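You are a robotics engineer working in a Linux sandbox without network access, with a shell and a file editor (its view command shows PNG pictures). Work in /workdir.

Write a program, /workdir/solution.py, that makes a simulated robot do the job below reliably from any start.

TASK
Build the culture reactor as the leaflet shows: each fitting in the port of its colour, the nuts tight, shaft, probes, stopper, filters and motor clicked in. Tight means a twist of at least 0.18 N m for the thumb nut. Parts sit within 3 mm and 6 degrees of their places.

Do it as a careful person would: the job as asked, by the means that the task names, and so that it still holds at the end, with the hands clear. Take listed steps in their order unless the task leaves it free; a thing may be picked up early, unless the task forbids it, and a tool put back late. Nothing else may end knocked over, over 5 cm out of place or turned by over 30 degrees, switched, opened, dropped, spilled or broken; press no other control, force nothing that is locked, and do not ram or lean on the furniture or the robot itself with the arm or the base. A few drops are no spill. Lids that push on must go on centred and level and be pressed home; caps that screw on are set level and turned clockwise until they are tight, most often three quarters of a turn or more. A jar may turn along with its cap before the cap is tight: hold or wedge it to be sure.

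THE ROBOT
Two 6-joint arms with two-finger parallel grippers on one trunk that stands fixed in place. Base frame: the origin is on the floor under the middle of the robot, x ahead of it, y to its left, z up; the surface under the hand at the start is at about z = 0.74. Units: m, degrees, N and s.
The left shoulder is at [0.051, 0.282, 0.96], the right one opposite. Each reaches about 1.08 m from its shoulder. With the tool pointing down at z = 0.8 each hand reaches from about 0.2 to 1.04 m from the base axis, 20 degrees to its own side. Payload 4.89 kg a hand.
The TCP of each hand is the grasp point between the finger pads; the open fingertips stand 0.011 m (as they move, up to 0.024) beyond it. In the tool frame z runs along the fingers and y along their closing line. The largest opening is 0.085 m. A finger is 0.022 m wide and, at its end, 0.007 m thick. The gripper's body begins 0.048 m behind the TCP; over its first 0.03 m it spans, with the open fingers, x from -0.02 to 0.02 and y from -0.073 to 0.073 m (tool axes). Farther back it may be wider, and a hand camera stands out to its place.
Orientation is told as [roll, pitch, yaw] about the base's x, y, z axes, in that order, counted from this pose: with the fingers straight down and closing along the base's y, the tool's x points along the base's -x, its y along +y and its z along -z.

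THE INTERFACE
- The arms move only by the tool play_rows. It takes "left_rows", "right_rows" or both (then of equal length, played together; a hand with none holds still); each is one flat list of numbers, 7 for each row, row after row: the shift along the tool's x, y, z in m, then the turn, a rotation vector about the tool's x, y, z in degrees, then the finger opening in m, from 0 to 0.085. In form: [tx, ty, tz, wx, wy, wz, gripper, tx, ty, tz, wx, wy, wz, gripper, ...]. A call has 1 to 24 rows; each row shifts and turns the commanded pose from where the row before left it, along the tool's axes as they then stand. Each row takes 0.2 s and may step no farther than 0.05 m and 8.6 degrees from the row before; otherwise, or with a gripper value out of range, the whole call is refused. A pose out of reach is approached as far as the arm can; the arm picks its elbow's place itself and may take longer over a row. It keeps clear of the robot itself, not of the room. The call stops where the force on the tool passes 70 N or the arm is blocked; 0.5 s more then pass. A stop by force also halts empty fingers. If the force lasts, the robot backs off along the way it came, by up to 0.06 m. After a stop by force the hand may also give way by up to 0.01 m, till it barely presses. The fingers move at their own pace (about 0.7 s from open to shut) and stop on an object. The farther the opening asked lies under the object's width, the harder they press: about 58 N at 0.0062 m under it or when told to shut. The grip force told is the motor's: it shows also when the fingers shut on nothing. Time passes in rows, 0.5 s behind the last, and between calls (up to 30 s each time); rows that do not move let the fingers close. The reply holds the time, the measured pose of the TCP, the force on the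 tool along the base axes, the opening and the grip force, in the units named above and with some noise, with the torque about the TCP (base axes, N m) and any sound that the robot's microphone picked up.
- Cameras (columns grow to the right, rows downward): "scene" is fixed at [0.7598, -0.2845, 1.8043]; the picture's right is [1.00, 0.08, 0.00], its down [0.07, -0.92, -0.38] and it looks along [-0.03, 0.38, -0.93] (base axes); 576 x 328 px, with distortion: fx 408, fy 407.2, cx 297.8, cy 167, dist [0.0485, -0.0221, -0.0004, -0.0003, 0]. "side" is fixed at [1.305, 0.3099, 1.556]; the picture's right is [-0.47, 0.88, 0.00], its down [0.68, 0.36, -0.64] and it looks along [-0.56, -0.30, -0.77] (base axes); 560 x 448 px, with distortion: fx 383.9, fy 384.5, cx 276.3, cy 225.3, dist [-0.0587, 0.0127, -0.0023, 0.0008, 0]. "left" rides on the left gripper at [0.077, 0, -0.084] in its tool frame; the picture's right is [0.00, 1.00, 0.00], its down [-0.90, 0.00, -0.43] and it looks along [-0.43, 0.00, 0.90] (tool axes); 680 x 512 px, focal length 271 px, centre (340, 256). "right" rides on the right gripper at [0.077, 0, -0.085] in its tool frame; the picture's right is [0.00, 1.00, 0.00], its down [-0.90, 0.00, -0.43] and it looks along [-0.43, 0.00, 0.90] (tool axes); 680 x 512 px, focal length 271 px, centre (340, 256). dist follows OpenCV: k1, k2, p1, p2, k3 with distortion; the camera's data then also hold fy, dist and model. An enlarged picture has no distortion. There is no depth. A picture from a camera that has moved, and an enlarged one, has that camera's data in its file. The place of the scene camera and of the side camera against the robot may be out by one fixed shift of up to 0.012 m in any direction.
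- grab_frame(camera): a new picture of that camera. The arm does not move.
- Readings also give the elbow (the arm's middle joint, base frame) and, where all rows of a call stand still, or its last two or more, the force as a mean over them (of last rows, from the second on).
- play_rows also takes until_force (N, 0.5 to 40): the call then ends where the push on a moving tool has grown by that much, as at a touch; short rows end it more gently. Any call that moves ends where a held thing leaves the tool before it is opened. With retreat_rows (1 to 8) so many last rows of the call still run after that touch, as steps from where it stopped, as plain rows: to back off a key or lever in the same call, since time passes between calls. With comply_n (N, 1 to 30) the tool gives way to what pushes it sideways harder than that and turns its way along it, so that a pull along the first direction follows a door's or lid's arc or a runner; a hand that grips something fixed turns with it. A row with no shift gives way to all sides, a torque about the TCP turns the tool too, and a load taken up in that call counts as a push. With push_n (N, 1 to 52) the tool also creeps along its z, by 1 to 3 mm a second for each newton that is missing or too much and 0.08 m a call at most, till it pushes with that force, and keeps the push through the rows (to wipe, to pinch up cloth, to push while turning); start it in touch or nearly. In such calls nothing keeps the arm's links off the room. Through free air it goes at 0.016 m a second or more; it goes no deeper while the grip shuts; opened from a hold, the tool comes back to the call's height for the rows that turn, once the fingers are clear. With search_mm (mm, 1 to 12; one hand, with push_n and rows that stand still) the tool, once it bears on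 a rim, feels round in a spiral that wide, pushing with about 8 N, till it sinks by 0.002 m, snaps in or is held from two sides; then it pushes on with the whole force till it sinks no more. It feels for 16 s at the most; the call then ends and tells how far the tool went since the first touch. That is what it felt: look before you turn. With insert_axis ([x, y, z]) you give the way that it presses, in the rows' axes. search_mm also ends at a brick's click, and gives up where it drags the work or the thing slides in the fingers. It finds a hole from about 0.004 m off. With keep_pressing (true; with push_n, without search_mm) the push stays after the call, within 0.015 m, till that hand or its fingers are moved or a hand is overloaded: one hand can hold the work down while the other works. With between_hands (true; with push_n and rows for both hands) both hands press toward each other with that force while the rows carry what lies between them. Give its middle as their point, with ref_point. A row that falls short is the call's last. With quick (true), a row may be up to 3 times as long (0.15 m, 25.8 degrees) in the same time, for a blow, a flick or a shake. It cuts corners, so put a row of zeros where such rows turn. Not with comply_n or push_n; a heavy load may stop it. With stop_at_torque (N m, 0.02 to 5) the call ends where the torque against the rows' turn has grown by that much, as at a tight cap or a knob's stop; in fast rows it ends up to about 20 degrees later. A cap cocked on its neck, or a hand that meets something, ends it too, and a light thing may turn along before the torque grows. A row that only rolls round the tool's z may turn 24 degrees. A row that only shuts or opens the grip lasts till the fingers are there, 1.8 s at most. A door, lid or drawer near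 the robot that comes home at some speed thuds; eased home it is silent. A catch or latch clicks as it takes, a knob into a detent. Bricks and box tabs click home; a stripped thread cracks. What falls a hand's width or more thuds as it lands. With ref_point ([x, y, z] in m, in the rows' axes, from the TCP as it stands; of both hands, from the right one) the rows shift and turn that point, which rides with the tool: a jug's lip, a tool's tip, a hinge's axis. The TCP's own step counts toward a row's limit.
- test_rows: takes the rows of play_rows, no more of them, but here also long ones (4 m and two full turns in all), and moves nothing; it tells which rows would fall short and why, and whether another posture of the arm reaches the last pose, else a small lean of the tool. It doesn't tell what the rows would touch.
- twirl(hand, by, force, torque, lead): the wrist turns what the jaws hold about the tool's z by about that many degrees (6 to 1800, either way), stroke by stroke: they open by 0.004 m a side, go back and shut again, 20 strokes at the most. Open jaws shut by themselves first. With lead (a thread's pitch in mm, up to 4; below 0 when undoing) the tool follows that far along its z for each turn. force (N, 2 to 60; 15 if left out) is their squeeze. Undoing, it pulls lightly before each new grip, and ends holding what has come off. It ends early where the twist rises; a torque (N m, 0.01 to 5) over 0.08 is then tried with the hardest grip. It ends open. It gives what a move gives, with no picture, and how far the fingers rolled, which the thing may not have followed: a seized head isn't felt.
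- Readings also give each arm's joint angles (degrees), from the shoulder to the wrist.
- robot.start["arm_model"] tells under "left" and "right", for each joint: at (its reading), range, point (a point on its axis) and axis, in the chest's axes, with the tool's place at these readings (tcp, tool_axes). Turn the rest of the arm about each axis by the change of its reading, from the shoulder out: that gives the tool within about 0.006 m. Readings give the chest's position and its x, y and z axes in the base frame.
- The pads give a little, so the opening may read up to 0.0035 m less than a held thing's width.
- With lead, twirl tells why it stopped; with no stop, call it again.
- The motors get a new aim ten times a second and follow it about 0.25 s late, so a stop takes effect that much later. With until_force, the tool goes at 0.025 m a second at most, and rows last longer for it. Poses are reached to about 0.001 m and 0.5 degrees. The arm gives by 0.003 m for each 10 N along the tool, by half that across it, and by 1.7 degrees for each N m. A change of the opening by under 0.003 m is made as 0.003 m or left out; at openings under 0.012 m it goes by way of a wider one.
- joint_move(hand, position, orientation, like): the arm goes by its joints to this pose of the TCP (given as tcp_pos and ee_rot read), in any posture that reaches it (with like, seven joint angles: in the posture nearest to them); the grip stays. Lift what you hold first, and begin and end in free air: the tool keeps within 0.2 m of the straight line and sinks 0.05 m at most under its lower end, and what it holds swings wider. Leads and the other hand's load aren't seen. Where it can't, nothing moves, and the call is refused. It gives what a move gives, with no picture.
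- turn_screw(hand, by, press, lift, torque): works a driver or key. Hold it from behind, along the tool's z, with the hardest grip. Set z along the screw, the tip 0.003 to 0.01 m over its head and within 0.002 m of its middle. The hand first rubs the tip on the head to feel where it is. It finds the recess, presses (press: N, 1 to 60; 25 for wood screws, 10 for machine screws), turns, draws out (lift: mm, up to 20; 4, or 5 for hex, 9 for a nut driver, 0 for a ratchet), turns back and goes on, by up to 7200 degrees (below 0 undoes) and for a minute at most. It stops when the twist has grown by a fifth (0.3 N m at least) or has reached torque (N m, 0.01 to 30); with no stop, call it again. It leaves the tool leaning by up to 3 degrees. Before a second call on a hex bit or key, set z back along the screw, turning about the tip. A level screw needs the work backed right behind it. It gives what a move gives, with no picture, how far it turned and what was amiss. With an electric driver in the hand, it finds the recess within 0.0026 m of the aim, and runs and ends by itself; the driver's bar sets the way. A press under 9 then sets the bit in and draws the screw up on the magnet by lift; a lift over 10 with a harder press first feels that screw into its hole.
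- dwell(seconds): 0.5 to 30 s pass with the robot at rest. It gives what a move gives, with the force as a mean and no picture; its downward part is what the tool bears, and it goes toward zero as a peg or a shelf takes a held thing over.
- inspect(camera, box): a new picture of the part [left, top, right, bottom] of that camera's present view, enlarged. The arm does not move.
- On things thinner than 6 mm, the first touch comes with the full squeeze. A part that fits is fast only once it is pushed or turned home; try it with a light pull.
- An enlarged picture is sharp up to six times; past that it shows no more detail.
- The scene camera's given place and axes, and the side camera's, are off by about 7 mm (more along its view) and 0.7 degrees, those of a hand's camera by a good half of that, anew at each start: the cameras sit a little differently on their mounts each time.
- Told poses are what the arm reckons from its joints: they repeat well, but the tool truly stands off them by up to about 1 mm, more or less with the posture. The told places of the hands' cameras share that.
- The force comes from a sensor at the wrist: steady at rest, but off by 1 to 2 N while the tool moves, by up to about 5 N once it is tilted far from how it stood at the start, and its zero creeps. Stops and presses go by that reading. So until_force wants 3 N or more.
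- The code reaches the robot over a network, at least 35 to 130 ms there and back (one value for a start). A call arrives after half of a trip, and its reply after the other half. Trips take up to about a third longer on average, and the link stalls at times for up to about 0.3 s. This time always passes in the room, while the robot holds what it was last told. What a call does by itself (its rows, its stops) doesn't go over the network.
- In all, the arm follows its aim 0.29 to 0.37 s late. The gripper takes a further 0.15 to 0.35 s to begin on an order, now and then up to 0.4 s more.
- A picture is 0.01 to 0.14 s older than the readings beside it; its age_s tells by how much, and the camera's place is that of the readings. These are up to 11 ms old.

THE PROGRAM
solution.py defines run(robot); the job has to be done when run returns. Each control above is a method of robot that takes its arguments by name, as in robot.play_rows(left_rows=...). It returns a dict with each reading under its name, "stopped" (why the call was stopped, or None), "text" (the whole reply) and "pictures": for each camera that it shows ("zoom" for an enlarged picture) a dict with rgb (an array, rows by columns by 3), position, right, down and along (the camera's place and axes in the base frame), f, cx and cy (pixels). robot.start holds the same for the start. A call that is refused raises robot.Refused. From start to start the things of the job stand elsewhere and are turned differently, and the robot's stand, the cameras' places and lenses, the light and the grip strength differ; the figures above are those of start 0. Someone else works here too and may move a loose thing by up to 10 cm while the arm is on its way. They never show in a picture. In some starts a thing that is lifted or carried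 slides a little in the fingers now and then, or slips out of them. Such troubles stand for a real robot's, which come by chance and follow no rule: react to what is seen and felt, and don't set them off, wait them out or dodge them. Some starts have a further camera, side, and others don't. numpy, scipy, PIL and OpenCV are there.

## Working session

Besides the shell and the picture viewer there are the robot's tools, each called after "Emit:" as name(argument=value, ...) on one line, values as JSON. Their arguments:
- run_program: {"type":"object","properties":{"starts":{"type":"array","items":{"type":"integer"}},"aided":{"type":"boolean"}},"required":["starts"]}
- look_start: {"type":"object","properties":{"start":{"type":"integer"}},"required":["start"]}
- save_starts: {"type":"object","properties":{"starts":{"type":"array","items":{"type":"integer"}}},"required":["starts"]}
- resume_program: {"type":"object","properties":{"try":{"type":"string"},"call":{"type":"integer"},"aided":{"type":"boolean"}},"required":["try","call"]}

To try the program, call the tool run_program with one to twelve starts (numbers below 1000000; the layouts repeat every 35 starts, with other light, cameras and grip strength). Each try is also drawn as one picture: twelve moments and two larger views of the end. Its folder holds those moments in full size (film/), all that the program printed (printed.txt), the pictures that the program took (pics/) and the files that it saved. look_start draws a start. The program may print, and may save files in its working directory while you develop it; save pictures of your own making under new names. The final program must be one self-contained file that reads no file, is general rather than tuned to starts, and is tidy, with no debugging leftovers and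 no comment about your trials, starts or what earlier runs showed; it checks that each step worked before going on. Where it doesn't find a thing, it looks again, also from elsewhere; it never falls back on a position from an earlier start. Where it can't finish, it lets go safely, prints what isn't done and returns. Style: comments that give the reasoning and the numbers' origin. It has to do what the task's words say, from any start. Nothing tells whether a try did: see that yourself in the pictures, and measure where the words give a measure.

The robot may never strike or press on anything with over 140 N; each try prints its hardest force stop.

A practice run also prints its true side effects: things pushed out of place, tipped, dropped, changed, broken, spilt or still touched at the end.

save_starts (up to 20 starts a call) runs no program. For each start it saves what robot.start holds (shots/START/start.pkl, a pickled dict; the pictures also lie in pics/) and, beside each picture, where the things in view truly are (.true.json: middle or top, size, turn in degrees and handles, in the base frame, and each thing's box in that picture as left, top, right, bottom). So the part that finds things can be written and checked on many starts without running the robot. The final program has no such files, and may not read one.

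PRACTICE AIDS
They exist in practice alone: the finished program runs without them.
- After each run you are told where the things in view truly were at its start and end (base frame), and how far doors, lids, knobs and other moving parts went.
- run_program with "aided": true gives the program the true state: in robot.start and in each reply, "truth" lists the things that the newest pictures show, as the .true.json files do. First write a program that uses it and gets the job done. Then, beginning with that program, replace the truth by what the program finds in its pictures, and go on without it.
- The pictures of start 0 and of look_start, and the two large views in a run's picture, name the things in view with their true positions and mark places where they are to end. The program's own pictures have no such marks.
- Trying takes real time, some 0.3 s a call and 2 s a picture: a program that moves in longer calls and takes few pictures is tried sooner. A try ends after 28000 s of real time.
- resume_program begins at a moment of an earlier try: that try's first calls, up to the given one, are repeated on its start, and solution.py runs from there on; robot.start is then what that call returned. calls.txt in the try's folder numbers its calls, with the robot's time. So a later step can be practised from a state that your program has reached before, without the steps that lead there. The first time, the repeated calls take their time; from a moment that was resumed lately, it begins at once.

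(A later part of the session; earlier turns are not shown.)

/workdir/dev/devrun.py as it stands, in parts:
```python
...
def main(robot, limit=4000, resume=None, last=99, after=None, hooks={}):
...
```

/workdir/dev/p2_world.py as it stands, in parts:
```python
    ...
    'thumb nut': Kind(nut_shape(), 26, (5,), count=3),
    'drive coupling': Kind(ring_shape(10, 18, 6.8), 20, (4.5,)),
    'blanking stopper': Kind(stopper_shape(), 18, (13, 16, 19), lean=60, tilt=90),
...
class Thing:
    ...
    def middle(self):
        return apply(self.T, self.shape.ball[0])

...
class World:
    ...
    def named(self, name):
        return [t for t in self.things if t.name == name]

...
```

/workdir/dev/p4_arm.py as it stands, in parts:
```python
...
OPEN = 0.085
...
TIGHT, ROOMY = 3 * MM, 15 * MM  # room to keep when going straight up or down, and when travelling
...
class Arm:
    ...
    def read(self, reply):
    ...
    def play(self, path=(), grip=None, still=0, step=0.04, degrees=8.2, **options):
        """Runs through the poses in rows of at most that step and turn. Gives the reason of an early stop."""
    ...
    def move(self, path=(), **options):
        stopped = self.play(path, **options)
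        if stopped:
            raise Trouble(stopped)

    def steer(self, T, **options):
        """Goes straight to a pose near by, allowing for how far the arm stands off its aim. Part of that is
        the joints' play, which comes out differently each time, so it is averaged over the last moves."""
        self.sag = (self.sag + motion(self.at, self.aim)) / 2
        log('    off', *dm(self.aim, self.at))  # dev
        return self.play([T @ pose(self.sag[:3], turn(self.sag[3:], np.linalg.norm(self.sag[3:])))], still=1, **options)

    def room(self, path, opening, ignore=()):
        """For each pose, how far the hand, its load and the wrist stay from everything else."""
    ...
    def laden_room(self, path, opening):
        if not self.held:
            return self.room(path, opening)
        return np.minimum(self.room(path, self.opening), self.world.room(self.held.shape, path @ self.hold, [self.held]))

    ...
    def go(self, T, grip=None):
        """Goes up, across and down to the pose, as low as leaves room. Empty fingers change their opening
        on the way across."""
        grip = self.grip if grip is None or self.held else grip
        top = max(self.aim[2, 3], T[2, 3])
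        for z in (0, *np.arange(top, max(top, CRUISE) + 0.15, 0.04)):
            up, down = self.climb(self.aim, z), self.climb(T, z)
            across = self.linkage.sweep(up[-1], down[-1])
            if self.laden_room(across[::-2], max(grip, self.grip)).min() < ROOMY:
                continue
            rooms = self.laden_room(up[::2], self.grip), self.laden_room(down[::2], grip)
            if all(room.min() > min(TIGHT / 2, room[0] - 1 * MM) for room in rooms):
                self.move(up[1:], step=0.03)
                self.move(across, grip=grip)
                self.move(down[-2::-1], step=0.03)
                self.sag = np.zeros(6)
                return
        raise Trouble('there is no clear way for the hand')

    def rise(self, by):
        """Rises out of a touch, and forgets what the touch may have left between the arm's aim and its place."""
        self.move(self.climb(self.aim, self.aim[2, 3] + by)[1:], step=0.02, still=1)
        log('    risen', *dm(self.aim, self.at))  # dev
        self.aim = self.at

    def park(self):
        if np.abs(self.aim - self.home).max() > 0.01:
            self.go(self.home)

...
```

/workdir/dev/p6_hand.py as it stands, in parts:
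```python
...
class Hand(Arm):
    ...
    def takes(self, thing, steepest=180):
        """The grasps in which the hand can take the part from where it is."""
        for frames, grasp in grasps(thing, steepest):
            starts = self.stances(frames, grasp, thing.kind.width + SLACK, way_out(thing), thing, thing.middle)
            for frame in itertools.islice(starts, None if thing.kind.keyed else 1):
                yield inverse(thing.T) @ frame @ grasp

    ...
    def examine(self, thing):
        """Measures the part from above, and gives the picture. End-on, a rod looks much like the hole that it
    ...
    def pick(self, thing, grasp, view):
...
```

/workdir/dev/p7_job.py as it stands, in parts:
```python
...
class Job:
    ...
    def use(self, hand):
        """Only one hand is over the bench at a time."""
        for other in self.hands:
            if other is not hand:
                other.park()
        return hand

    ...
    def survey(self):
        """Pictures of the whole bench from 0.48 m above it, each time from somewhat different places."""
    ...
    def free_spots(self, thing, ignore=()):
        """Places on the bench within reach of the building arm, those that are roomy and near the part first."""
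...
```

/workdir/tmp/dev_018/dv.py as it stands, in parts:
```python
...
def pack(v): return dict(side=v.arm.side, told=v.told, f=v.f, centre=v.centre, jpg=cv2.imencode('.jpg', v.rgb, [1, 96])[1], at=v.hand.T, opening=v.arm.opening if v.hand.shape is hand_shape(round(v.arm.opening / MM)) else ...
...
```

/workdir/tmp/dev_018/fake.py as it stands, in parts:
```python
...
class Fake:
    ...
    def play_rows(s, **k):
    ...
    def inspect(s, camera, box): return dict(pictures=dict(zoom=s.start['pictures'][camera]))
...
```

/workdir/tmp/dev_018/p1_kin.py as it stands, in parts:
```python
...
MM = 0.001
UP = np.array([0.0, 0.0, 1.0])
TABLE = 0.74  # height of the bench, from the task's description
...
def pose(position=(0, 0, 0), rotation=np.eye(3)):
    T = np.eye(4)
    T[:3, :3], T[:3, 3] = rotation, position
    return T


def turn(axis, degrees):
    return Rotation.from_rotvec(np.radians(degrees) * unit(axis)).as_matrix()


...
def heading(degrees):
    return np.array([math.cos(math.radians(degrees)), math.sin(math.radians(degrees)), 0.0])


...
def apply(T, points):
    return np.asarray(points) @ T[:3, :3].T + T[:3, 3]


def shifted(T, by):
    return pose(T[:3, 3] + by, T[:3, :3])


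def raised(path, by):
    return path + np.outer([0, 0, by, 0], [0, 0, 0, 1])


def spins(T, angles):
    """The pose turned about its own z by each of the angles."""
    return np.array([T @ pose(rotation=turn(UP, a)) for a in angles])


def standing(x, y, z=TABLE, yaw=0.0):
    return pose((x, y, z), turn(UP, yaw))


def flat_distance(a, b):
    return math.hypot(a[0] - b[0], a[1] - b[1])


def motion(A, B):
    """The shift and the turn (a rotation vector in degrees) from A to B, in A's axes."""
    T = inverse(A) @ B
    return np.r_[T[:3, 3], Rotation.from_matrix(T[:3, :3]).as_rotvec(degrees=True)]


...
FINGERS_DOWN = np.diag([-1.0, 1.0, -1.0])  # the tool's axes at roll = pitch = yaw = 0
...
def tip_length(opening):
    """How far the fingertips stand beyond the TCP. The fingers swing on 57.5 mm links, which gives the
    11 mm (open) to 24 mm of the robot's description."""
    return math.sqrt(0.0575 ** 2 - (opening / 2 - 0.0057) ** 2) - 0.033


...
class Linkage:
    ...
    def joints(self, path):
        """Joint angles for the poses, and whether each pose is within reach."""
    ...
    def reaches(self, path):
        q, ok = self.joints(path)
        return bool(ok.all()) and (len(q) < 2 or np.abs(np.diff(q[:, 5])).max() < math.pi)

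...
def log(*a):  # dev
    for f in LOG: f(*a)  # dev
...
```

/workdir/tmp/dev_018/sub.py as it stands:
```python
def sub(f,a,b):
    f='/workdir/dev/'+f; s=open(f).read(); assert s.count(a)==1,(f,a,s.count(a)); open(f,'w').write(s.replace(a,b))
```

```bash
cd /workdir; echo == 8; awk -F/ '$1>=262 && $1<=335' log/019_start8/log.txt | grep -v " off " | cut -c1-200 ; grep -c NUT log/019*/log.txt; echo == 22; grep -E "found|survey|relocate|pick|draw|base " log/019_start22/log.txt | cut -c1-100 | sed -n 1,70p | grep -v -E "found (motor|filter|blank|drive|thumb)"
```

```text
== 8
262/451s fit thumb nut [945.0, 459.9, 749.0] by [-0.2, -0.1, -0.0] tilt 0.0 agree 0.60 #39 true-seen [1.0, -0.9, 0.0] tilt 0
262/451s pick thumb nut lean 0 [0.0, 0.0, 29.0]
265/454s fit thumb nut [945.0, 459.9, 748.9] by [0.1, 0.0, -0.1] tilt 0.0 agree 0.71 #40 true-seen [1.0, -0.9, 0.1] tilt 0
268/460s grip 25.6 ([-0.0, 0.2, 0.4], [0.3, -0.3, 0.2]) [-0.5 -0.4  1.2]
269/461s     risen [-0.1, 0.2, -0.0] [0.1, 0.2, 0.4]
272/464s hold 0.74 ([-0.5, 0.0, -0.2], [-0.3, 0.3, 0.0]) slid 0.75 ([-0.6, 0.2, -0.4], [-0.2, 0.5, -0.2]) #41 true-seen [0.8, -0.7, -0.1] tilt 0
274/466s sight base ([-0.6, 0.6, 0.0], [0.0, 0.0, 0.2]) agree 0.71 of 306 #42 true-seen [2.0, -1.4, 0.0] tilt 0
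275/467s   down 28.0 ([-0.9, 0.1, 28.1], [-0.2, 0.1, -0.4]) [-0.7 -1.   0.4] None 
276/469s   down 19.0 ([0.0, 0.3, 18.9], [-0.2, 0.1, 0.1]) [-0.9 -0.8  1. ] None 
277/470s     stop [887.5, 276.5, 891.3] aim [0.7, -0.3, -2.3] [-0.8 -0.8  1.1] [ 0.12 -0.12 -0.02] stopped in row 2 (left hand): the force on the tool changed by as much as was asked; the c
277/470s   down 3.5 ([0.3, -0.2, 5.6], [-0.2, 0.1, 0.1]) [-0.8 -0.8  1.1] STOP 
279/473s     risen [-0.1, 0.1, 0.7] [0.1, 0.0, 0.0]
284/484s   stroke 312 25.6 [0.1, -1.1, -1.5] [ 1.2 -2.8  0.4] [ 0.16 -0.18  0.02] None
288/495s   stroke 312 25.6 [0.3, -1.1, -0.9] [ 2.1 -2.6  0.4] [ 0.13 -0.06  0.02] None
292/508s   stroke 312 25.2 [0.2, -1.0, -1.1] [ 1.3 -2.7  0.8] [ 0.15 -0.13  0.02] None
296/521s   stroke 312 26.0 [-0.0, -1.0, -1.1] [-1.1 -3.6  0.2] [ 0.12 -0.06  0.01] None
300/533s   stroke 312 25.2 [0.1, -1.1, -0.8] [-0.6 -3.5  0.6] [ 0.18 -0.02  0.02] None
304/546s     stop [887.0, 275.8, 886.1] aim [-0.2, 1.2, 1.4] [-0.2 -0.7  0.5] [ 0.09 -0.07 -0.1 ] stopped in row 16 (left hand): the torque grew by the amount asked; the commanded pose is 
304/546s   stroke 312 26.0 [0.1, -0.9, -0.9] [-0.2 -0.7  0.5] [ 0.09 -0.07 -0.1 ] STOP
305/569s   twirl [ 0.1  -0.17 -0.05] None
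307/572s     risen [0.3, -0.5, -0.3] [0.0, 0.0, 0.0]
307/572s TROUBLE the thumb nut did not get tight
313/586s     stop [887.1, 276.7, 887.3] aim [-0.5, 0.0, -0.2] [-0.6 -0.5  0.4] [ 0.06 -0.08 -0.09] stopped in row 2 (left hand): the torque grew by the amount asked; the commanded pose is n
313/586s   stroke 312 26.0 [0.2, -0.0, 0.3] [-0.6 -0.5  0.4] [ 0.06 -0.08 -0.09] STOP
314/593s   twirl [ 0.14 -0.13  0.01] None
316/596s     risen [0.9, 0.2, 0.8] [0.0, 0.0, 0.0]
316/596s TROUBLE the thumb nut did not get tight
321/605s     stop [886.1, 276.7, 887.2] aim [1.1, -0.1, -0.1] [-2.1 -0.2  1.3] [ 0.14 -0.23 -0.12] stopped in row 2 (left hand): the torque grew by the amount asked; the commanded pose is n
321/605s   stroke 312 25.6 [-0.8, -0.0, 0.2] [-2.1 -0.2  1.3] [ 0.14 -0.23 -0.12] STOP
322/613s   twirl [ 0.14 -0.13 -0.01] None
324/616s     risen [-0.3, 0.0, 0.2] [0.0, 0.0, 0.0]
324/616s TROUBLE the thumb nut did not get tight
log/019_start11/log.txt:3
log/019_start2/log.txt:3
log/019_start22/log.txt:0
log/019_start5/log.txt:3
log/019_start7/log.txt:0
log/019_start8/log.txt:0
== 22
40/53s   found spacer sleeve [602.0, -231.8, 750.0] tilt 0 gain 0.125
40/53s   found plastic impeller [905.9, 101.6, 749.5] tilt 0 gain 0.099
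40/53s survey [('rack', [565.1, -132.0]), ('base', [789.1, -85.5]), ('leafl', [995.0, -350.7]), ('ho
78/133s   found plastic impeller [905.8, 101.9, 749.5] tilt 0 gain 0.185
78/133s   found spacer sleeve [558.0, 27.7, 750.0] tilt 0 gain 0.132
78/133s survey [('rack', [565.1, -132.0]), ('base', [789.1, -85.5]), ('leafl', [995.0, -350.7]), ('h
116/217s   found spacer sleeve [558.2, 26.6, 750.0] tilt 0 gain 0.134
116/217s   found plastic impeller [906.4, 101.3, 749.5] tilt 0 gain 0.108
116/217s survey [('rack', [565.1, -132.0]), ('base', [789.1, -85.5]), ('leafl', [995.0, -350.7]), ('
133/279s base [787.1, -85.1, 740.0] -177.54 ([-2.0, 0.4, -0.0], [0.0, 0.0, -0.1]) agree 0.76 0.56 ([
136/284s pick stirrer shaft lean 0 [-0.0, -0.0, 118.5]
149/301s sight base ([0.2, 0.1, 0.0], [0.0, 0.0, -0.0]) agree 0.87 of 158 #9 true-seen [-0.3, -0.0, 
158/314s TROUBLE the steel impeller cannot be found
187/360s   found steel impeller [601.8, -231.9, 749.5] tilt 0 gain 0.066
187/360s survey [('rack', [565.1, -132.0]), ('base', [787.3, -85.0]), ('leafl', [995.0, -350.7]), ('
191/377s pick steel impeller lean 0 [0.0, 0.0, 35.9]
216/413s pick spacer sleeve lean 0 [0.0, 0.0, 28.4]
240/446s relocate plastic impeller right [525.0, 145.0] lean 22 tilt 0 to 0
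258/471s pick plastic impeller lean 0 [0.0, 0.0, 35.9]
280/501s relocate head plate right [630.0, -380.0] lean 22 tilt 0 to 0
302/548s pick head plate lean 0 [0.0, 0.0, 37.4]
316/570s sight base ([-0.1, -0.8, 0.0], [0.0, 0.0, -0.1]) agree 0.90 of 219 #35 true-seen [-0.2, 0.7
327/584s pick thumb nut lean 0 [0.0, 0.0, 29.0]
342/603s sight base ([-0.2, 0.8, 0.0], [0.0, 0.0, 0.0]) agree 0.68 of 275 #40 true-seen [-0.1, -0.1,
397/783s base [786.9, -85.4, 740.0] -177.63 ([-0.2, -0.5, -0.0], [0.0, 0.0, -0.1]) agree 0.81 0.71 (
```

```bash
cd /workdir/dev; python - <<'E'
from sub import sub
sub('p4_arm.py', '''            if self.laden_room(across[::-2], max(grip, self.grip)).min() < ROOMY:
                continue
''', '''            openings = np.linspace(grip, self.grip, 1 + math.ceil(abs(grip - self.grip) / 0.025))
            if any(self.laden_room(across[::-2], opening).min() < ROOMY for opening in openings):
                continue
''')
E
cat > e6.py <<'E'
"""drop experiment: how do parts land when let go from a height (truth needed)"""
from devrun import *
import p1_kin, random
def drops(job, R):
    w = job.world; rng = random.Random(int(abs(job.base.middle[0]) * 1e5)); log = p1_kin.log
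    def truth():
        R.grab_frame(camera='scene'); return list(R.truth)
    rollers = [t for t in w.things if t.name in ('thumb nut', 'spacer sleeve', 'drive coupling')]
    rest = [t for t in w.things if t.kind and t not in rollers and t.name != 'head plate']
    gone = set(t for t in w.things if t.lost)
    for n, thing in enumerate(rollers * 4 + rest):
        if thing in gone: continue
        try:
            hand = next((h for h in sorted(job.hands, key=lambda h: h is not job.builder) if next(h.takes(thing, 0 if thing.tilt < 25 else 60), None) is not None), None)
            if hand is None: continue
            view = job.use(hand).examine(thing); grasp = next(hand.takes(thing, 0 if thing.tilt < 25 else 60), None)
            if grasp is None: continue
            inrack = thing.carrier is not None; start = thing.T
            hand.pick(thing, grasp, view)
            h = rng.choice([.015, .04, .09, .17] if n >= 10 else [.015, .04, .04, .09]); v = rng.choice([0, .15])
            for spot in job.free_spots(thing):
                low = apply(thing.T, thing.shape.skin)[:, 2].min()
                T = shifted(hand.aim, np.array([*(spot - thing.middle[:2]), TABLE + h - low])); d = heading(rng.uniform(0, 360)) * (v * .2)
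                path = np.array([shifted(T, d * k) for k in range(-3, 3)])
                if hand.linkage.reaches(path) and hand.laden_room(path, .06).min() > .008 and hand.room(path, .06).min() > .002: break
            hand.go(path[0]); rows = []
            for k, (A, B) in enumerate(zip(path, path[1:])): rows += [*motion(A, B), 0 if k < 1 else thing.kind.width + .02]
            hand.read(R.play_rows(**{hand.side + '_rows': [round(float(x), 6) for x in rows]})); hand.aim = path[-1]; hand.held = None; hand.grip = thing.kind.width + .02
            hand.rise(.08); R.dwell(seconds=3)
            before = [t.middle for t in w.named(thing.name) if t is not thing]
            hand.park(); c = [t for t in truth() if t['name'] == thing.name and all(flat_distance(t['centre'], b) > .012 for b in before)]
            c = min(c, key=lambda t: flat_distance(t['centre'], spot), default=None)
            log('DROP', thing.name, 'h', h, 'v', v, 'went %.0f z %.0f tilt %s' % (flat_distance(c['centre'], spot) * 1e3, c['centre'][2] * 1e3, c['tilt']) if c else 'unseen')
            thing.T = standing(*(c['centre'][:2] if c else spot))
            if not c or c['tilt'] > 5 or c['centre'][2] > .76 or thing not in rollers: gone.add(thing)
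        except Trouble as e:
            log('TROUBLE', e); gone.add(thing)
            for h in job.hands:
                if h.held: h.held = None; h.move(grip=OPEN, still=2)
    for t in gone: t.lost, t.carrier = True, None
    views = job.survey(); job.builder.park(); tr = truth()
    pickle.dump(([pack(v) for v in views], [(t.name, t.T, t.lost, t.carrier and w.things.index(t.carrier)) for t in w.things], w.bench, tr), open('/workdir/data/fallen_%s.pkl' % os.path.basename(os.getcwd()), 'wb'))
E
cat > /workdir/solution.py <<'E'
import sys
sys.path.insert(0, '/workdir/dev')
import devrun, e6
def run(robot):
    devrun.main(robot, 3000, last=0, after=e6.drops)
E
./py -c "import e6"
```

```text
(no output)
```

Emit:
run_program(starts=[12,14,17,19,20], aided=true)

```text
start 12: the program ran to its end; ended at 710 s after 385 calls; force stops 0; side effects: bio shaft on the floor; bio acid on the floor; bio oxygen on the floor; picture: runs/020_start12/film.png
truly, at the start (base frame, m): reactor base middle [0.784, 0.159, 0.806], turned -50.0 degrees; steel impeller middle [0.696, 0.384, 0.75], turned -82.0 degrees; spacer sleeve middle [0.661, 0.242, 0.75], turned 86.0 degrees; plastic impeller middle [0.516, -0.13, 0.75], turned 42.0 degrees; drive coupling middle [0.469, -0.024, 0.749], turned -95.0 degrees; head plate middle [0.954, 0.286, 0.752], turned -126.0 degrees; air pipe middle [0.795, -0.127, 0.804], turned -105.0 degrees; vent condenser middle [0.76, -0.07, 0.787], turned -105.0 degrees; stirrer shaft middle [0.784, -0.171, 0.804], turned -105.0 degrees; thumb nut middle [0.964, 0.487, 0.749], turned -99.0 degrees; thumb nut middle [1.049, 0.408, 0.749], turned -137.0 degrees; thumb nut middle [0.9, 0.428, 0.749], turned 91.0 degrees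; acidity probe middle [0.749, -0.115, 0.799], turned -105.0 degrees; oxygen probe middle [0.807, -0.082, 0.799], turned -105.0 degrees; temperature probe middle [0.737, -0.159, 0.794], turned -105.0 degrees; blanking stopper middle [0.665, 0.303, 0.749], turned 178.0 degrees
truly, at the end (base frame, m):

start 14: the program ran to its end; ended at 739 s after 402 calls; force stops 0; side effects: none; picture: runs/020_start14/film.png
truly, at the start (base frame, m): reactor base middle [0.818, 0.116, 0.806], turned -132.0 degrees; steel impeller middle [0.839, 0.347, 0.75], turned 137.0 degrees; spacer sleeve middle [0.741, 0.293, 0.75], turned -132.0 degrees; plastic impeller middle [0.535, -0.044, 0.75], turned 137.0 degrees; drive coupling middle [0.576, 0.135, 0.749], turned -77.0 degrees; head plate middle [0.98, 0.267, 0.752], turned -7.0 degrees; air pipe middle [0.702, -0.047, 0.804], turned -159.0 degrees; vent condenser middle [0.728, 0.015, 0.787], turned -159.0 degrees; stirrer shaft middle [0.659, -0.063, 0.804], turned -159.0 degrees; thumb nut middle [0.714, 0.391, 0.749], turned -4.0 degrees; thumb nut middle [0.785, 0.39, 0.749], turned -135.0 degrees; thumb nut middle [0.793, 0.482, 0.749], turned -28.0 degrees; acidity probe middle [0.685, -0.002, 0.799], turned -159.0 degrees; oxygen probe middle [0.745, -0.03, 0.799], turned -159.0 degrees; temperature probe middle [0.642, -0.018, 0.794], turned -159.0 degrees; blanking stopper middle [0.595, 0.256, 0.749], turned -47.0 degrees
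truly, at the end (base frame, m): reactor base middle [0.818, 0.116, 0.806], turned -132.0 degrees; steel impeller middle [0.82, 0.341, 0.75], turned 145.0 degrees; spacer sleeve middle [0.702, 0.251, 0.748], turned -27.0 degrees; plastic impeller middle [0.463, 0.042, 0.75], turned -175.0 degrees; drive coupling middle [0.495, 0.146, 0.75], turned -96.0 degrees; head plate middle [0.98, 0.267, 0.752], turned -7.0 degrees; air pipe middle [0.568, -0.111, 0.8], turned -165.0 degrees; vent condenser middle [0.883, 0.589, 0.749], turned -63.0 degrees; stirrer shaft middle [0.507, -0.215, 0.745], turned 64.0 degrees; thumb nut middle [0.702, 0.391, 0.751], turned 69.0 degrees; thumb nut middle [0.901, 0.431, 0.749], turned 155.0 degrees; thumb nut middle [0.745, 0.515, 0.753], turned 62.0 degrees; acidity probe middle [0.616, -0.23, 0.795], turned -167.0 degrees; oxygen probe middle [0.581, -0.022, 0.748], turned -123.0 degrees; temperature probe middle [0.331, 0.005, 0.749], turned -151.0 degrees; blanking stopper middle [0.595, 0.256, 0.749], turned -47.0 degrees

start 17: the program ran to its end; ended at 607 s after 324 calls; force stops 0; side effects: bio link on the floor; bio acid on the floor; bio vent on the floor; picture: runs/020_start17/film.png
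truly, at the start (base frame, m): reactor base middle [0.897, 0.049, 0.806], turned -29.0 degrees; steel impeller middle [0.835, 0.35, 0.75], turned 102.0 degrees; spacer sleeve middle [1.018, 0.157, 0.75], turned 45.0 degrees; plastic impeller middle [0.629, 0.207, 0.75], turned -31.0 degrees; drive coupling middle [0.645, -0.221, 0.749], turned -42.0 degrees; head plate middle [1.105, 0.253, 0.752], turned 29.0 degrees; air pipe middle [0.769, -0.113, 0.804], turned -127.0 degrees; vent condenser middle [0.759, -0.047, 0.787], turned -127.0 degrees; stirrer shaft middle [0.741, -0.15, 0.804], turned -127.0 degrees; thumb nut middle [0.976, 0.335, 0.749], turned -168.0 degrees; thumb nut middle [0.673, 0.096, 0.749], turned -166.0 degrees; thumb nut middle [1.013, 0.377, 0.749], turned -54.0 degrees; acidity probe middle [0.731, -0.084, 0.799], turned -127.0 degrees; oxygen probe middle [0.797, -0.077, 0.799], turned -127.0 degrees; temperature probe middle [0.703, -0.12, 0.794], turned -127.0 degrees; blanking stopper middle [0.634, 0.138, 0.749], turned -51.0 degrees
truly, at the end (base frame, m):

start 19: the program ran to its end; ended at 828 s after 446 calls; force stops 0; side effects: bio acid on the floor; bio oxygen on the floor; bio heat on the floor; bio bung on the floor; bio air on the floor; bio motor on the floor; picture: runs/020_start19/film.png
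truly, at the start (base frame, m): reactor base middle [0.926, 0.126, 0.806], turned 138.0 degrees; steel impeller middle [0.681, 0.091, 0.75], turned -87.0 degrees; spacer sleeve middle [0.821, 0.275, 0.75], turned -42.0 degrees; plastic impeller middle [0.724, 0.229, 0.75], turned -145.0 degrees; drive coupling middle [0.633, -0.216, 0.749], turned -40.0 degrees; head plate middle [1.087, 0.347, 0.752], turned -138.0 degrees; air pipe middle [0.822, -0.067, 0.804], turned -115.0 degrees; vent condenser middle [0.798, -0.005, 0.787], turned -115.0 degrees; stirrer shaft middle [0.803, -0.109, 0.804], turned -115.0 degrees; thumb nut middle [0.732, 0.142, 0.749], turned -6.0 degrees; thumb nut middle [0.955, 0.458, 0.749], turned 46.0 degrees; thumb nut middle [0.882, 0.299, 0.749], turned 117.0 degrees; acidity probe middle [0.778, -0.047, 0.799], turned -115.0 degrees; oxygen probe middle [0.841, -0.025, 0.799], turned -115.0 degrees; temperature probe middle [0.759, -0.089, 0.794], turned -115.0 degrees; blanking stopper middle [0.598, 0.145, 0.749], turned 77.0 degrees
truly, at the end (base frame, m):

start 20: the program ran to its end; ended at 772 s after 418 calls; force stops 0; side effects: none; picture: runs/020_start20/film.png
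truly, at the start (base frame, m): reactor base middle [0.829, 0.14, 0.806], turned 49.0 degrees; steel impeller middle [0.816, 0.355, 0.75], turned -98.0 degrees; spacer sleeve middle [0.496, -0.021, 0.75], turned 136.0 degrees; plastic impeller middle [0.637, 0.202, 0.75], turned 11.0 degrees; drive coupling middle [0.558, -0.075, 0.749], turned -64.0 degrees; head plate middle [0.995, 0.246, 0.752], turned -135.0 degrees; air pipe middle [0.735, -0.033, 0.804], turned -144.0 degrees; vent condenser middle [0.744, 0.033, 0.787], turned -144.0 degrees; stirrer shaft middle [0.698, -0.061, 0.804], turned -144.0 degrees; thumb nut middle [0.734, 0.426, 0.749], turned -158.0 degrees; thumb nut middle [0.952, 0.361, 0.749], turned 19.0 degrees; thumb nut middle [1.021, 0.398, 0.749], turned -55.0 degrees; acidity probe middle [0.707, 0.005, 0.799], turned -144.0 degrees; oxygen probe middle [0.772, -0.006, 0.799], turned -144.0 degrees; temperature probe middle [0.67, -0.022, 0.794], turned -144.0 degrees; blanking stopper middle [0.652, 0.324, 0.749], turned 103.0 degrees
truly, at the end (base frame, m):
```

```bash
cd /workdir; grep -h DROP log/020*/log.txt | cut -d' ' -f3- | sort | awk '{print}' | cut -c1-70 | python -c "
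import sys,re,collections
d=collections.defaultdict(list)
for l in sys.stdin:
    m=re.match(r'(.*) h (\S+) v (\S+) (.*)',l.strip()); n,h,v,r=m.groups()
    g='ring' if n in ('spacer sleeve','drive coupling') else 'rod' if n.split()[-1] in('probe','pipe','shaft','condenser') else n
    r=re.sub(r'went (\d+) z (\d+) tilt (\d+)',lambda m:'%s/%s'%(m[1],m[3])+('z'+m[2] if int(m[2])>760 else ''),r)
    d[g,float(h),float(v)].append(r)
for k in sorted(d): print(k,' '.join(d[k]))
"; grep -h -E "TROUBLE|Error" log/020*/log.txt | cut -c1-140
```

```text
('blanking stopper', 0.015, 0.15) 205/90
('blanking stopper', 0.04, 0.0) 83/90
('blanking stopper', 0.09, 0.15) 20/90
('filter', 0.015, 0.0) unseen unseen
('filter', 0.04, 0.0) unseen unseen
('motor', 0.015, 0.0) unseen
('motor', 0.015, 0.15) unseen
('motor', 0.04, 0.0) unseen
('plastic impeller', 0.015, 0.15) 28/110 93/1z765
('plastic impeller', 0.04, 0.0) 37/0
('plastic impeller', 0.09, 0.0) 26/0
('plastic impeller', 0.17, 0.15) 160/0
('ring', 0.015, 0.0) 9/0 0/0 14/90
('ring', 0.015, 0.15) 19/0 36/0 47/0
('ring', 0.04, 0.0) 28/90 34/90 9/0 0/0 1/0 1/0
('ring', 0.04, 0.15) 1/0 15/0 36/0
('ring', 0.09, 0.0) 1/0 1/0
('ring', 0.09, 0.15) 21/90 48/0
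('ring', 0.17, 0.15) 100/0
('rod', 0.015, 0.0) 1/0z795 329/0z799 375/0z804 391/0z799 364/0z804 252/0z787 298/0z787
('rod', 0.015, 0.15) 281/0z799 434/0z799 16/85
('rod', 0.04, 0.0) 2/0z800 250/0z804 260/0z804 179/0z794
('rod', 0.04, 0.15) 51/90 5/87
('rod', 0.09, 0.0) 294/0z799 331/0z794
('rod', 0.09, 0.15) 438/0z804 231/0z804 29/90 280/0z794 363/0z787 380/0z787
('rod', 0.17, 0.0) 401/0z799 363/0z799 419/0z794
('rod', 0.17, 0.15) 228/0z799 152/87 454/0z804
('steel impeller', 0.015, 0.0) 1/0 237/0 5/0 7/0
('steel impeller', 0.09, 0.15) 32/0
('thumb nut', 0.015, 0.0) 1/0 2/0 21/0
('thumb nut', 0.015, 0.15) 21/50 31/0
('thumb nut', 0.04, 0.0) 2/0z789 29/90
('thumb nut', 0.04, 0.15) 19/50 43/0 48/0 56/90 76/180 90/0z790
('thumb nut', 0.09, 0.0) 1/0 48/180
('thumb nut', 0.09, 0.15) 45/0
125/242s TROUBLE the thumb nut is not where it was
130/250s TROUBLE the drive coupling is not where it was
133/253s TROUBLE the spacer sleeve is not where it was
225/415s TROUBLE the blanking stopper is not where it was
322/603s TROUBLE the filter is not where it was
118/236s TROUBLE the drive coupling is not where it was
177/347s TROUBLE the blanking stopper is not where it was
275/532s TROUBLE the filter is not where it was
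283/549s TROUBLE the filter is not where it was
199/374s TROUBLE the spacer sleeve slipped out of the fingers
220/410s TROUBLE the thumb nut is not where it was
382/726s TROUBLE the filter is not where it was
387/734s TROUBLE the filter is not where it was
79/153s TROUBLE the thumb nut is not where it was
353/667s TROUBLE the filter is not where it was
377/711s TROUBLE the motor is not where it was
```

```bash
cd /workdir; for d in log/020*; do echo "== $d"; grep -E "DROP|heard|TROUBLE" $d/log.txt | sed -e 's/ DROP//' -e 's/  */ /g' -e 's/^[0-9]*\///' -e 's/TROUBLE the/T/' -e 's/is not where it was/?/' | awk '{printf "%s | ", $0}' | sed -e 's/thumb //g; s/ probe//g; s/spacer //g; s/drive //g; s/heard: //g; s/ impeller//g; s/went //g; s/ tilt /\//g; s/ z /z/g' | cut -c1-1500; echo; done
```

```text
== log/020_start12
112s sleeve h 0.09 v 0 1z750/0 | 147s nut h 0.04 v 0 2z789/0 | 167s thud | 179s nut h 0.09 v 0.15 45z749/0 | 208s coupling h 0.015 v 0.15 19z749/0 | 235s sleeve h 0.04 v 0.15 1z750/0 | 242s T nut ? | 250s T coupling ? | 253s T sleeve ? | 280s thud | 282s thud, thud | 290s stirrer shaft h 0.17 v 0.15 454z804/0 | 309s thud | 318s steel h 0.09 v 0.15 32z750/0 | 351s plastic h 0.04 v 0 37z750/0 | 385s blanking stopper h 0.015 v 0.15 205z749/90 | 408s thud | 418s temperature h 0.17 v 0 419z794/0 | 444s thud | 454s oxygen h 0.015 v 0.15 434z799/0 | 478s thud | 487s acidity h 0.17 v 0 401z799/0 | 512s thud | 514s thud, thud | 521s vent condenser h 0.09 v 0.15 380z787/0 | 544s thud | 554s air pipe h 0.09 v 0.15 438z804/0 | 588s filter h 0.04 v 0 unseen | 620s filter h 0.015 v 0 unseen | 660s motor h 0.015 v 0.15 unseen | 

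== log/020_start14
109s sleeve h 0.04 v 0.15 36z750/0 | 139s nut h 0.015 v 0.15 31z749/0 | 167s nut h 0.04 v 0.15 19z751/50 | 196s nut h 0.04 v 0.15 56z753/90 | 224s coupling h 0.015 v 0.15 36z749/0 | 253s sleeve h 0.015 v 0 14z748/90 | 282s nut h 0.04 v 0.15 76z749/180 | 300s thud | 309s coupling h 0.09 v 0.15 21z750/90 | 344s stirrer shaft h 0.04 v 0.15 51z745/90 | 373s steel h 0.015 v 0 5z750/0 | 402s plastic h 0.015 v 0.15 28z750/110 | 415s T blanking stopper ? | 448s temperature h 0.04 v 0.15 5z749/87 | 470s thud | 482s oxygen h 0.17 v 0.15 152z748/87 | 519s acidity h 0.015 v 0 1z795/0 | 555s vent condenser h 0.015 v 0.15 16z749/85 | 587s air pipe h 0.04 v 0 2z800/0 | 603s T filter ? | 643s filter h 0.015 v 0 unseen | 688s motor h 0.015 v 0 unseen | 

== log/020_start17
111s nut h 0.04 v 0.15 90z790/0 | 149s coupling h 0.015 v 0 9z749/0 | 186s coupling h 0.04 v 0 9z749/0 | 213s thud | 215s thud, thud, thud, thud | 225s coupling h 0.17 v 0.15 100z749/0 | 236s T coupling ? | 277s stirrer shaft h 0.09 v 0.15 231z804/0 | 307s steel h 0.015 v 0 7z750/0 | 326s thud | 336s plastic h 0.17 v 0.15 160z750/0 | 347s T blanking stopper ? | 382s temperature h 0.04 v 0 179z794/0 | 413s oxygen h 0.09 v 0 294z799/0 | 437s thud, thud | 449s acidity h 0.17 v 0.15 228z799/0 | 478s thud, thud | 489s vent condenser h 0.015 v 0 252z787/0 | 521s air pipe h 0.04 v 0 260z804/0 | 532s T filter ? | 549s T filter ? | 

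== log/020_start19
110s sleeve h 0.04 v 0 1z750/0 | 142s nut h 0.04 v 0.15 48z749/0 | 173s nut h 0.015 v 0 2z749/0 | 203s nut h 0.04 v 0 29z753/90 | 236s coupling h 0.015 v 0.15 47z749/0 | 265s sleeve h 0.04 v 0 0z750/0 | 285s thud | 295s nut h 0.09 v 0 48z749/180 | 326s nut h 0.015 v 0 1z749/0 | 358s coupling h 0.04 v 0 34z750/90 | 374s T sleeve slipped out of the fingers | 403s nut h 0.04 v 0.15 43z749/0 | 410s T nut ? | 450s stirrer shaft h 0.015 v 0 364z804/0 | 482s steel h 0.015 v 0 237z750/0 | 501s thud | 511s plastic h 0.09 v 0 26z750/0 | 531s thud, thud | 541s blanking stopper h 0.09 v 0.15 20z749/90 | 577s temperature h 0.09 v 0 331z794/0 | 601s thud | 611s oxygen h 0.015 v 0 391z799/0 | 634s thud, thud | 636s thud, thud | 645s acidity h 0.015 v 0 329z799/0 | 678s vent condenser h 0.09 v 0.15 363z787/0 | 713s air pipe h 0.015 v 0 375z804/0 | 726s T filter ? | 734s T filter ? | 762s thud, thud | 765s thud | 777s motor h 0.04 v 0 unseen | 

== log/020_start20
110s sleeve h 0.015 v 0 0z750/0 | 144s nut h 0.09 v 0 1z749/0 | 153s T nut ? | 173s thud | 184s coupling h 0.09 v 0.15 48z749/0 | 214s sleeve h 0.04 v 0 1z750/0 | 245s nut h 0.015 v 0 21z749/0 | 277s coupling h 0.04 v 0 28z750/90 | 296s thud | 306s sleeve h 0.09 v 0 1z750/0 | 337s nut h 0.015 v 0.15 21z751/50 | 366s sleeve h 0.04 v 0.15 15z750/0 | 388s thud | 400s stirrer shaft h 0.09 v 0.15 29z745/90 | 430s steel h 0.015 v 0 1z750/0 | 458s plastic h 0.015 v 0.15 93z765/1 | 486s blanking stopper h 0.04 v 0 83z749/90 | 518s temperature h 0.09 v 0.15 280z794/0 | 541s thud | 550s oxygen h 0.17 v 0 363z799/0 | 586s acidity h 0.015 v 0.15 281z799/0 | 618s vent condenser h 0.015 v 0 298z787/0 | 655s air pipe h 0.04 v 0 250z804/0 | 667s T filter ? | 695s filter h 0.04 v 0 unseen | 711s T motor ? | 
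```

```bash
cd /workdir; for d in log/019*; do awk -v d=$(basename $d) '/ pick | relocate /{p=$3" "$4" "$5" "$6" "$7" "$8" "$9" "$10" "$11} / grip /{g=$3} / hold /{ if ($0 ~ /SLID/ || p ~ /filter|stopper|motor/) {sub(/ #.*/,""); print d, p, "g"g, $0}}' $d/log.txt; done | sed -e 's/019_start//; s/ hold / /; s/, /,/g' | cut -c1-200
```

```text
11 steel impeller left [615.0,175.0] lean 0 tilt 0 g16.7 53/100s 0.44 ([0.4,-0.8,-0.0],[0.9,0.6,0.1]) SLID 0.65 ([0.2,-1.8,-0.7],[-0.8,0.1,-2.3])
11 blanking stopper lean 30 [-14.8,0.0,42.6]   g18.0 558/1048s 0.69 ([-0.1,0.5,-0.0],[0.4,0.4,0.0]) slid 0.69 ([-0.1,0.8,-0.2],[0.2,0.4,-0.0])
11 filter lean 12 [-7.3,0.0,31.9]    g24.8 769/1366s 0.57 ([0.1,0.0,-0.3],[-0.3,-0.1,-0.0]) slid 0.59 ([-0.9,1.1,-1.9],[1.5,1.4,-0.2])
11 filter left [692.7,-184.7] lean 105 tilt 90 to g24.8 800/1411s 0.49 ([-0.5,-0.1,-0.0],[-0.3,0.1,0.3]) slid 0.49 ([-0.5,-0.2,0.2],[-0.3,-0.1,0.4])
2 blanking stopper left [617.0,284.1] lean 90 tilt 90 g18.0 54/100s 0.57 ([-0.4,0.9,0.3],[0.1,-0.1,-0.3]) slid 0.56 ([-0.1,1.2,0.9],[-0.1,-0.4,-0.2])
2 blanking stopper lean 30 [-14.7,2.1,39.6]   g18.0 495/914s 0.55 ([0.1,0.6,-0.6],[-0.2,-0.2,-0.0]) slid 0.56 ([0.6,0.7,-0.8],[-0.2,-0.1,0.2])
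2 filter lean 38 [-20.3,-5.4,31.8]    g24.8 650/1142s 0.55 ([0.2,0.1,0.2],[-0.8,-0.8,-0.0]) slid 0.57 ([-0.4,-0.1,0.4],[-0.8,-1.0,-0.2])
2 filter lean 30 [-11.0,-0.0,32.4]    g24.8 685/1194s 0.47 ([0.3,0.6,0.5],[0.4,0.1,-0.0]) slid 0.48 ([0.3,0.6,0.5],[0.3,0.0,1.0])
2 motor left [615.0,-275.0] lean 60 tilt 90 to g38.8 718/1244s 0.77 ([-0.0,0.5,0.5],[-0.1,0.1,0.0]) slid 0.77 ([-0.0,0.5,0.8],[-0.2,0.2,0.1])
2 motor lean 0 [0.0,0.0,78.9]    g38.4 739/1274s 0.70 ([0.3,0.4,-0.5],[0.4,-0.4,-0.0]) slid 0.71 ([0.3,0.6,-0.7],[0.4,-0.4,0.1])
5 blanking stopper lean 30 [-14.8,0.0,39.6]   g18.0 481/881s 0.63 ([-0.4,0.3,0.7],[0.3,0.1,-0.0]) slid 0.63 ([-0.4,0.4,0.6],[0.3,0.2,1.2])
5 filter lean 30 [-11.0,0.0,32.4]    g24.8 639/1102s 0.60 ([-0.3,0.3,-0.5],[0.3,-0.5,0.0]) slid 0.60 ([-0.6,0.6,-0.3],[0.4,-0.4,-0.2])
5 filter left [712.2,-183.4] lean 105 tilt 135 to g24.8 800/1342s 0.54 ([-0.1,-0.3,0.2],[0.3,-0.1,-0.5]) slid 0.55 ([-0.1,-0.2,0.6],[0.2,-0.0,-0.6])
5 filter lean 45 [-22.1,3.1,30.8]    g24.5 821/1375s 0.58 ([-1.0,-1.3,0.3],[-2.4,0.7,-0.0]) SLID 0.71 ([-0.7,-2.0,-1.3],[-2.2,-2.1,-0.4])
5 filter lean 45 [-22.1,3.1,30.8]    g24.5 824/1377s 0.75 ([0.2,0.1,0.0],[0.2,0.4,-0.0]) slid 0.75 ([0.2,0.1,0.1],[0.3,0.4,-0.0])
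5 motor left [570.0,-110.0] lean 60 tilt 90 to g38.8 900/1530s 0.73 ([0.0,-0.4,0.3],[0.0,-0.2,0.0]) slid 0.74 ([-0.1,-0.5,1.4],[0.1,-0.4,0.0])
5 motor lean 0 [0.0,0.0,78.9]    g38.8 921/1563s 0.53 ([-1.0,-0.3,0.1],[-0.1,0.6,-0.0]) SLID 0.73 ([-1.0,-0.2,-0.6],[0.2,-0.7,-0.2])
5 motor lean 0 [0.0,0.0,78.9]    g38.8 926/1568s 0.73 ([0.4,0.1,-0.1],[0.1,-0.4,-0.0]) slid 0.74 ([0.5,0.1,-0.2],[0.1,-0.4,-0.0])
7 thumb nut lean 0 [0.0,0.0,29.0]   g25.8 579/1035s 0.15 ([-0.2,-0.0,0.0],[-0.5,0.8,0.0]) SLID 0.30 ([-2.4,-2.1,-2.5],[1.0,-1.1,1.9])
```

```bash
cd /workdir/dev; grep "== stage 6" ../log/019_start8/log.txt; cat > e7.py <<'E'
"""nut experiment: torque against true angle"""
from devrun import *
import p1_kin
def tighten(self, nut):
    log = p1_kin.log; R = self.robot
    def yaw():
        R.truth = []; R.inspect(camera=self.side, box=[200, 200, 480, 410]); c = [t for t in R.truth if t['name'] == 'thumb nut' and flat_distance(t['centre'], nut.middle) < .01]
        return (c[0]['yaw'], c[0]['foot_top_z'][0]) if c else None
    grasp = pose((0, 0, 7 * MM + tip_length(nut.kind.width)), FINGERS_DOWN); opening = .034
    start = nut.T @ grasp; roll = math.degrees(self.linkage.joints(start)[0][0, 5]); sweep = spins(start, roll + np.arange(-156, 157, 12))
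    self.go(raised(sweep[0], 0.025), grip=opening)
    for height in (12 * MM, 0): self.steer(raised(sweep[0], height), until_force=7)
    sweep = spins(self.aim, range(0, 313, 12)); log('yaw', yaw())
    for k in range(5):
        self.move(grip=0, still=1); self.play(sweep[1:], degrees=23.9); t = self.torque[2]; self.move(grip=opening, still=1); log('stroke', t, yaw()); self.move(sweep[-2::-1], degrees=23.9)
    for n in range(3):
        self.move(still=5); zero = self.torque[2]; self.move(grip=0, still=4); log('zero', zero, 'gripped', self.torque[2], self.robot.start.get('x'), yaw()); out = []; done = False
        for k, T in enumerate(sweep[1:]):
            self.play([T], degrees=23.9, still=4); t = self.torque[2] - zero; out.append('%.2f' % t)
            if k % 3 == 2: out.append(str((yaw() or [0])[0]))
            if t > .62: done = True; break
        log('slow', *out); self.move(grip=opening, still=3); log('open', yaw()); R.dwell(seconds=10); log('later', yaw())
        self.move([T for T in sweep[:k + 1][::-1]], degrees=23.9)
        if done: break
    self.move(grip=0, still=4); out = []; A = self.at
    for k in range(30):
        self.play([self.aim @ pose(rotation=turn(UP, -3))], still=4) if k else self.play([sweep[8]], grip=opening) or self.move(grip=0, still=4); out.append('%.2f' % (self.torque[2] - zero))
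        if k % 5 == 4: out.append(str((yaw() or [0])[0]))
    log('undo', *out); raise SystemError
Hand.tighten = tighten
E
cat > /workdir/solution.py <<'E'
import sys
sys.path.insert(0, '/workdir/dev')
import devrun, e7
def run(robot):
    devrun.main(robot, 2000, resume='019_start8/6', last=6)
E
./py -c "import e7"
```

```text
181/277s == stage 6 thumb nut cpu 63
```

```bash
cd /workdir; grep -E "== stage (7|8|9)" log/019_start8/log.txt; sed -i "s#019_start8/6', last=6#019_start8/7', last=7#" solution.py; awk -F/ '$1>=181 && $1<=262' log/019_start8/log.txt | grep -E "stroke|twirl|relocate|pick" | cut -c1-150;  awk -F/ '$1>=325 && $1<=345' log/019_start8/log.txt | grep -E "stroke|twirl|base" | cut -c1-150
```

```text
240/423s == stage 7 thumb nut cpu 64
351/673s == stage 8 thumb nut cpu 70
423/824s == stage 9 drive coupling cpu 73
184/280s pick thumb nut lean 0 [0.0, 0.0, 29.0]
207/316s   stroke 312 25.6 [0.1, -0.4, -0.7] [-2.7 -1.5  0.7] [0.04 0.1  0.02] None
211/328s   stroke 312 25.6 [0.3, -0.4, -0.3] [-0.9  0.2  0.6] [ 0.1  -0.14  0.01] None
215/342s   stroke 312 25.6 [0.4, -0.4, -1.1] [-1.1  0.  -2.1] [ 0.   -0.18 -0.04] None
219/356s   stroke 312 26.0 [0.4, -0.4, -0.5] [-0.4  0.4 -2. ] [-0.03 -0.1  -0.03] None
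223/369s   stroke 312 25.2 [0.4, -0.5, -0.7] [-0.1 -1.3 -2. ] [ 0.33 -0.11 -0.04] None
227/382s   stroke 312 26.0 [0.2, -0.4, -0.5] [-0.6  0.  -2.1] [ 0.03 -0.14 -0.02] None
231/395s   stroke 312 25.6 [0.2, -0.5, -1.0] [-0.7 -0.4 -2.4] [ 0.07 -0.13  0.04] None
235/403s   stroke 312 25.6 [0.6, -0.3, 0.4] [-0.6  0.8  0.7] [ 0.   -0.07 -0.04] STOP
236/419s   twirl [ 0.1  -0.11 -0.01] the twist at the wrist rose to the torque asked for
244/429s relocate thumb nut left [945.0, 460.0] lean 12 tilt 0 to 0
262/451s pick thumb nut lean 0 [0.0, 0.0, 29.0]
340/641s base [815.6, 258.8, 740.0] 158.60 ([0.6, -0.6, 0.0], [0.0, 0.0, 0.1]) agree 0.82 0.71 ([-1.7, 1.6, -0.4], [0.1, 0.2, 0.0]) #43 #44 #45 #46 #4
```

Emit:
resume_program(try="019_start8", call=240, aided=true)

```text
start 8: the program ran to its end; ended at 784 s after 233 calls; force stops 0; side effects: bio nut is still touched; picture: runs/021_start8/film.png
truly, at the start (base frame, m): reactor base middle [0.817, 0.258, 0.806], turned 159.0 degrees; steel impeller middle [0.868, 0.542, 0.75], turned 133.0 degrees; spacer sleeve middle [0.608, 0.207, 0.75], turned -124.0 degrees; plastic impeller middle [0.907, 0.413, 0.75], turned 118.0 degrees; drive coupling middle [0.588, 0.175, 0.749], turned 43.0 degrees; head plate middle [1.064, 0.344, 0.752], turned -137.0 degrees; air pipe middle [0.725, -0.003, 0.804], turned -140.0 degrees; vent condenser middle [0.729, 0.064, 0.787], turned -140.0 degrees; stirrer shaft middle [0.69, -0.032, 0.804], turned -140.0 degrees; thumb nut middle [0.983, 0.46, 0.749], turned 170.0 degrees; thumb nut middle [1.119, 0.481, 0.749], turned 146.0 degrees; thumb nut middle [0.788, 0.505, 0.749], turned 53.0 degrees; acidity probe middle [0.694, 0.034, 0.799], turned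 -140.0 degrees; oxygen probe middle [0.76, 0.027, 0.799], turned -140.0 degrees; temperature probe middle [0.659, 0.004, 0.794], turned -140.0 degrees; blanking stopper middle [0.6, 0.282, 0.749], turned -162.0 degrees
truly, at the end (base frame, m): reactor base middle [0.816, 0.259, 0.806], turned 159.0 degrees; steel impeller middle [0.816, 0.258, 0.795], turned 119.0 degrees; spacer sleeve middle [0.816, 0.258, 0.814], turned -106.0 degrees; plastic impeller middle [0.815, 0.261, 0.834], turned 109.0 degrees; drive coupling middle [0.588, 0.175, 0.749], turned 43.0 degrees; head plate middle [0.812, 0.246, 0.862], turned 158.0 degrees; air pipe middle [0.725, -0.003, 0.804], turned -140.0 degrees; vent condenser middle [0.729, 0.064, 0.787], turned -140.0 degrees; stirrer shaft middle [0.816, 0.259, 0.828], turned -112.0 degrees; thumb nut middle [0.888, 0.276, 0.865], turned -111.0 degrees; thumb nut middle [1.119, 0.481, 0.749], turned 146.0 degrees; thumb nut middle [0.789, 0.19, 0.865], turned -50.0 degrees; acidity probe middle [0.694, 0.034, 0.799], turned -140.0 degrees; oxygen probe middle [0.76, 0.027, 0.799], turned -140.0 degrees; temperature probe middle [0.659, 0.004, 0.794], turned -140.0 degrees; blanking stopper middle [0.6, 0.282, 0.749], turned -162.0 degrees
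```

```bash
cd /workdir; grep -E "yaw|stroke|zero|slow|open|later|undo|down|sight" log/021_start8/log.txt | cut -c1-420
```

```text
255/443s   down 12.0 ([0.1, -0.1, 11.4], [0.2, 0.1, -0.1]) [-1.2 -0.4  1.2] None 
256/444s   down 3.0 ([-0.0, -0.3, 3.7], [0.2, 0.1, -0.1]) [-0.6 -1.3  1. ] None 
257/445s   down -2.5 ([-0.0, -0.4, -0.2], [-0.3, -0.1, -0.0]) [-1.8 -1.5  5.6] None 
274/466s sight base ([-0.7, 0.7, -0.0], [0.0, 0.0, 0.2]) agree 0.71 of 301 #7 true-seen [2.0, -1.5, 0.0] tilt 0
275/467s   down 28.0 ([0.0, 0.1, 27.8], [0.0, -0.2, 0.1]) [-1.  -0.7  0.1] None 
276/469s   down 19.0 ([0.0, -0.1, 19.0], [0.0, -0.2, 0.1]) [-0.8 -0.8  0.9] None 
277/470s   down 3.5 ([0.2, -0.2, 5.8], [-0.0, -0.1, -0.0]) [-1.1 -0.5  1.5] STOP 
284/479s yaw (160.0, 0.862)
288/486s stroke 0.0 (-152.0, 0.861)
293/496s stroke 0.01 (-104.0, 0.86)
298/507s stroke 0.01 (-56.0, 0.859)
303/518s stroke 0.02 (-8.0, 0.858)
308/528s stroke 0.03 (39.0, 0.858)
312/536s zero 0.0 gripped 0.0 None (39.0, 0.858)
346/581s slow -0.03 -0.01 -0.02 3.0 0.02 0.02 0.02 -33.0 0.03 0.03 -0.02 -69.0 0.00 0.01 0.02 -105.0 0.02 0.01 0.01 -141.0 0.03 0.02 0.02 -177.0 0.05 0.00 0.02 148.0 -0.01 0.01 0.01 112.0 0.02 0.03
348/582s open (88.0, 0.857)
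350/593s later (88.0, 0.857)
354/601s zero -0.01 gripped 0.0 None (88.0, 0.857)
388/645s slow 0.03 0.03 0.02 52.0 0.03 0.04 0.04 16.0 0.04 0.05 0.06 -20.0 0.08 0.06 0.06 -57.0 0.03 0.06 0.07 -93.0 0.10 0.07 0.10 -129.0 0.10 0.12 0.15 -165.0 0.15 0.14 0.26 160.0 0.25 0.34
390/647s open (160.0, 0.856)
392/658s later (160.0, 0.856)
396/665s zero -0.01 gripped 0.08 None (160.0, 0.856)
430/710s slow 0.36 0.31 0.09 160.0 0.51 0.18 0.36 160.0 0.34 0.08 0.61 160.0 0.31 0.36 0.32 160.0 0.11 0.53 0.20 160.0 0.37 0.33 0.10 160.0 0.47 0.14 0.37 160.0 0.39 0.11 0.59 160.0 0.28 0.33
432/712s open (160.0, 0.856)
434/723s later (160.0, 0.856)
473/784s undo -0.03 -0.14 -0.18 -0.22 -0.13 172.0 -0.17 -0.12 -0.16 -0.08 -0.06 -173.0 -0.10 -0.05 -0.08 -0.06 -0.04 -157.0 -0.02 -0.05 -0.04 -0.05 -0.04 -142.0 -0.05 -0.03 -0.04 -0.05 -0.06 -126.0 -0.07 -0.02 -0.06 -0.05 -0.02 -111.0
    log('undo', *out); raise SystemError
```

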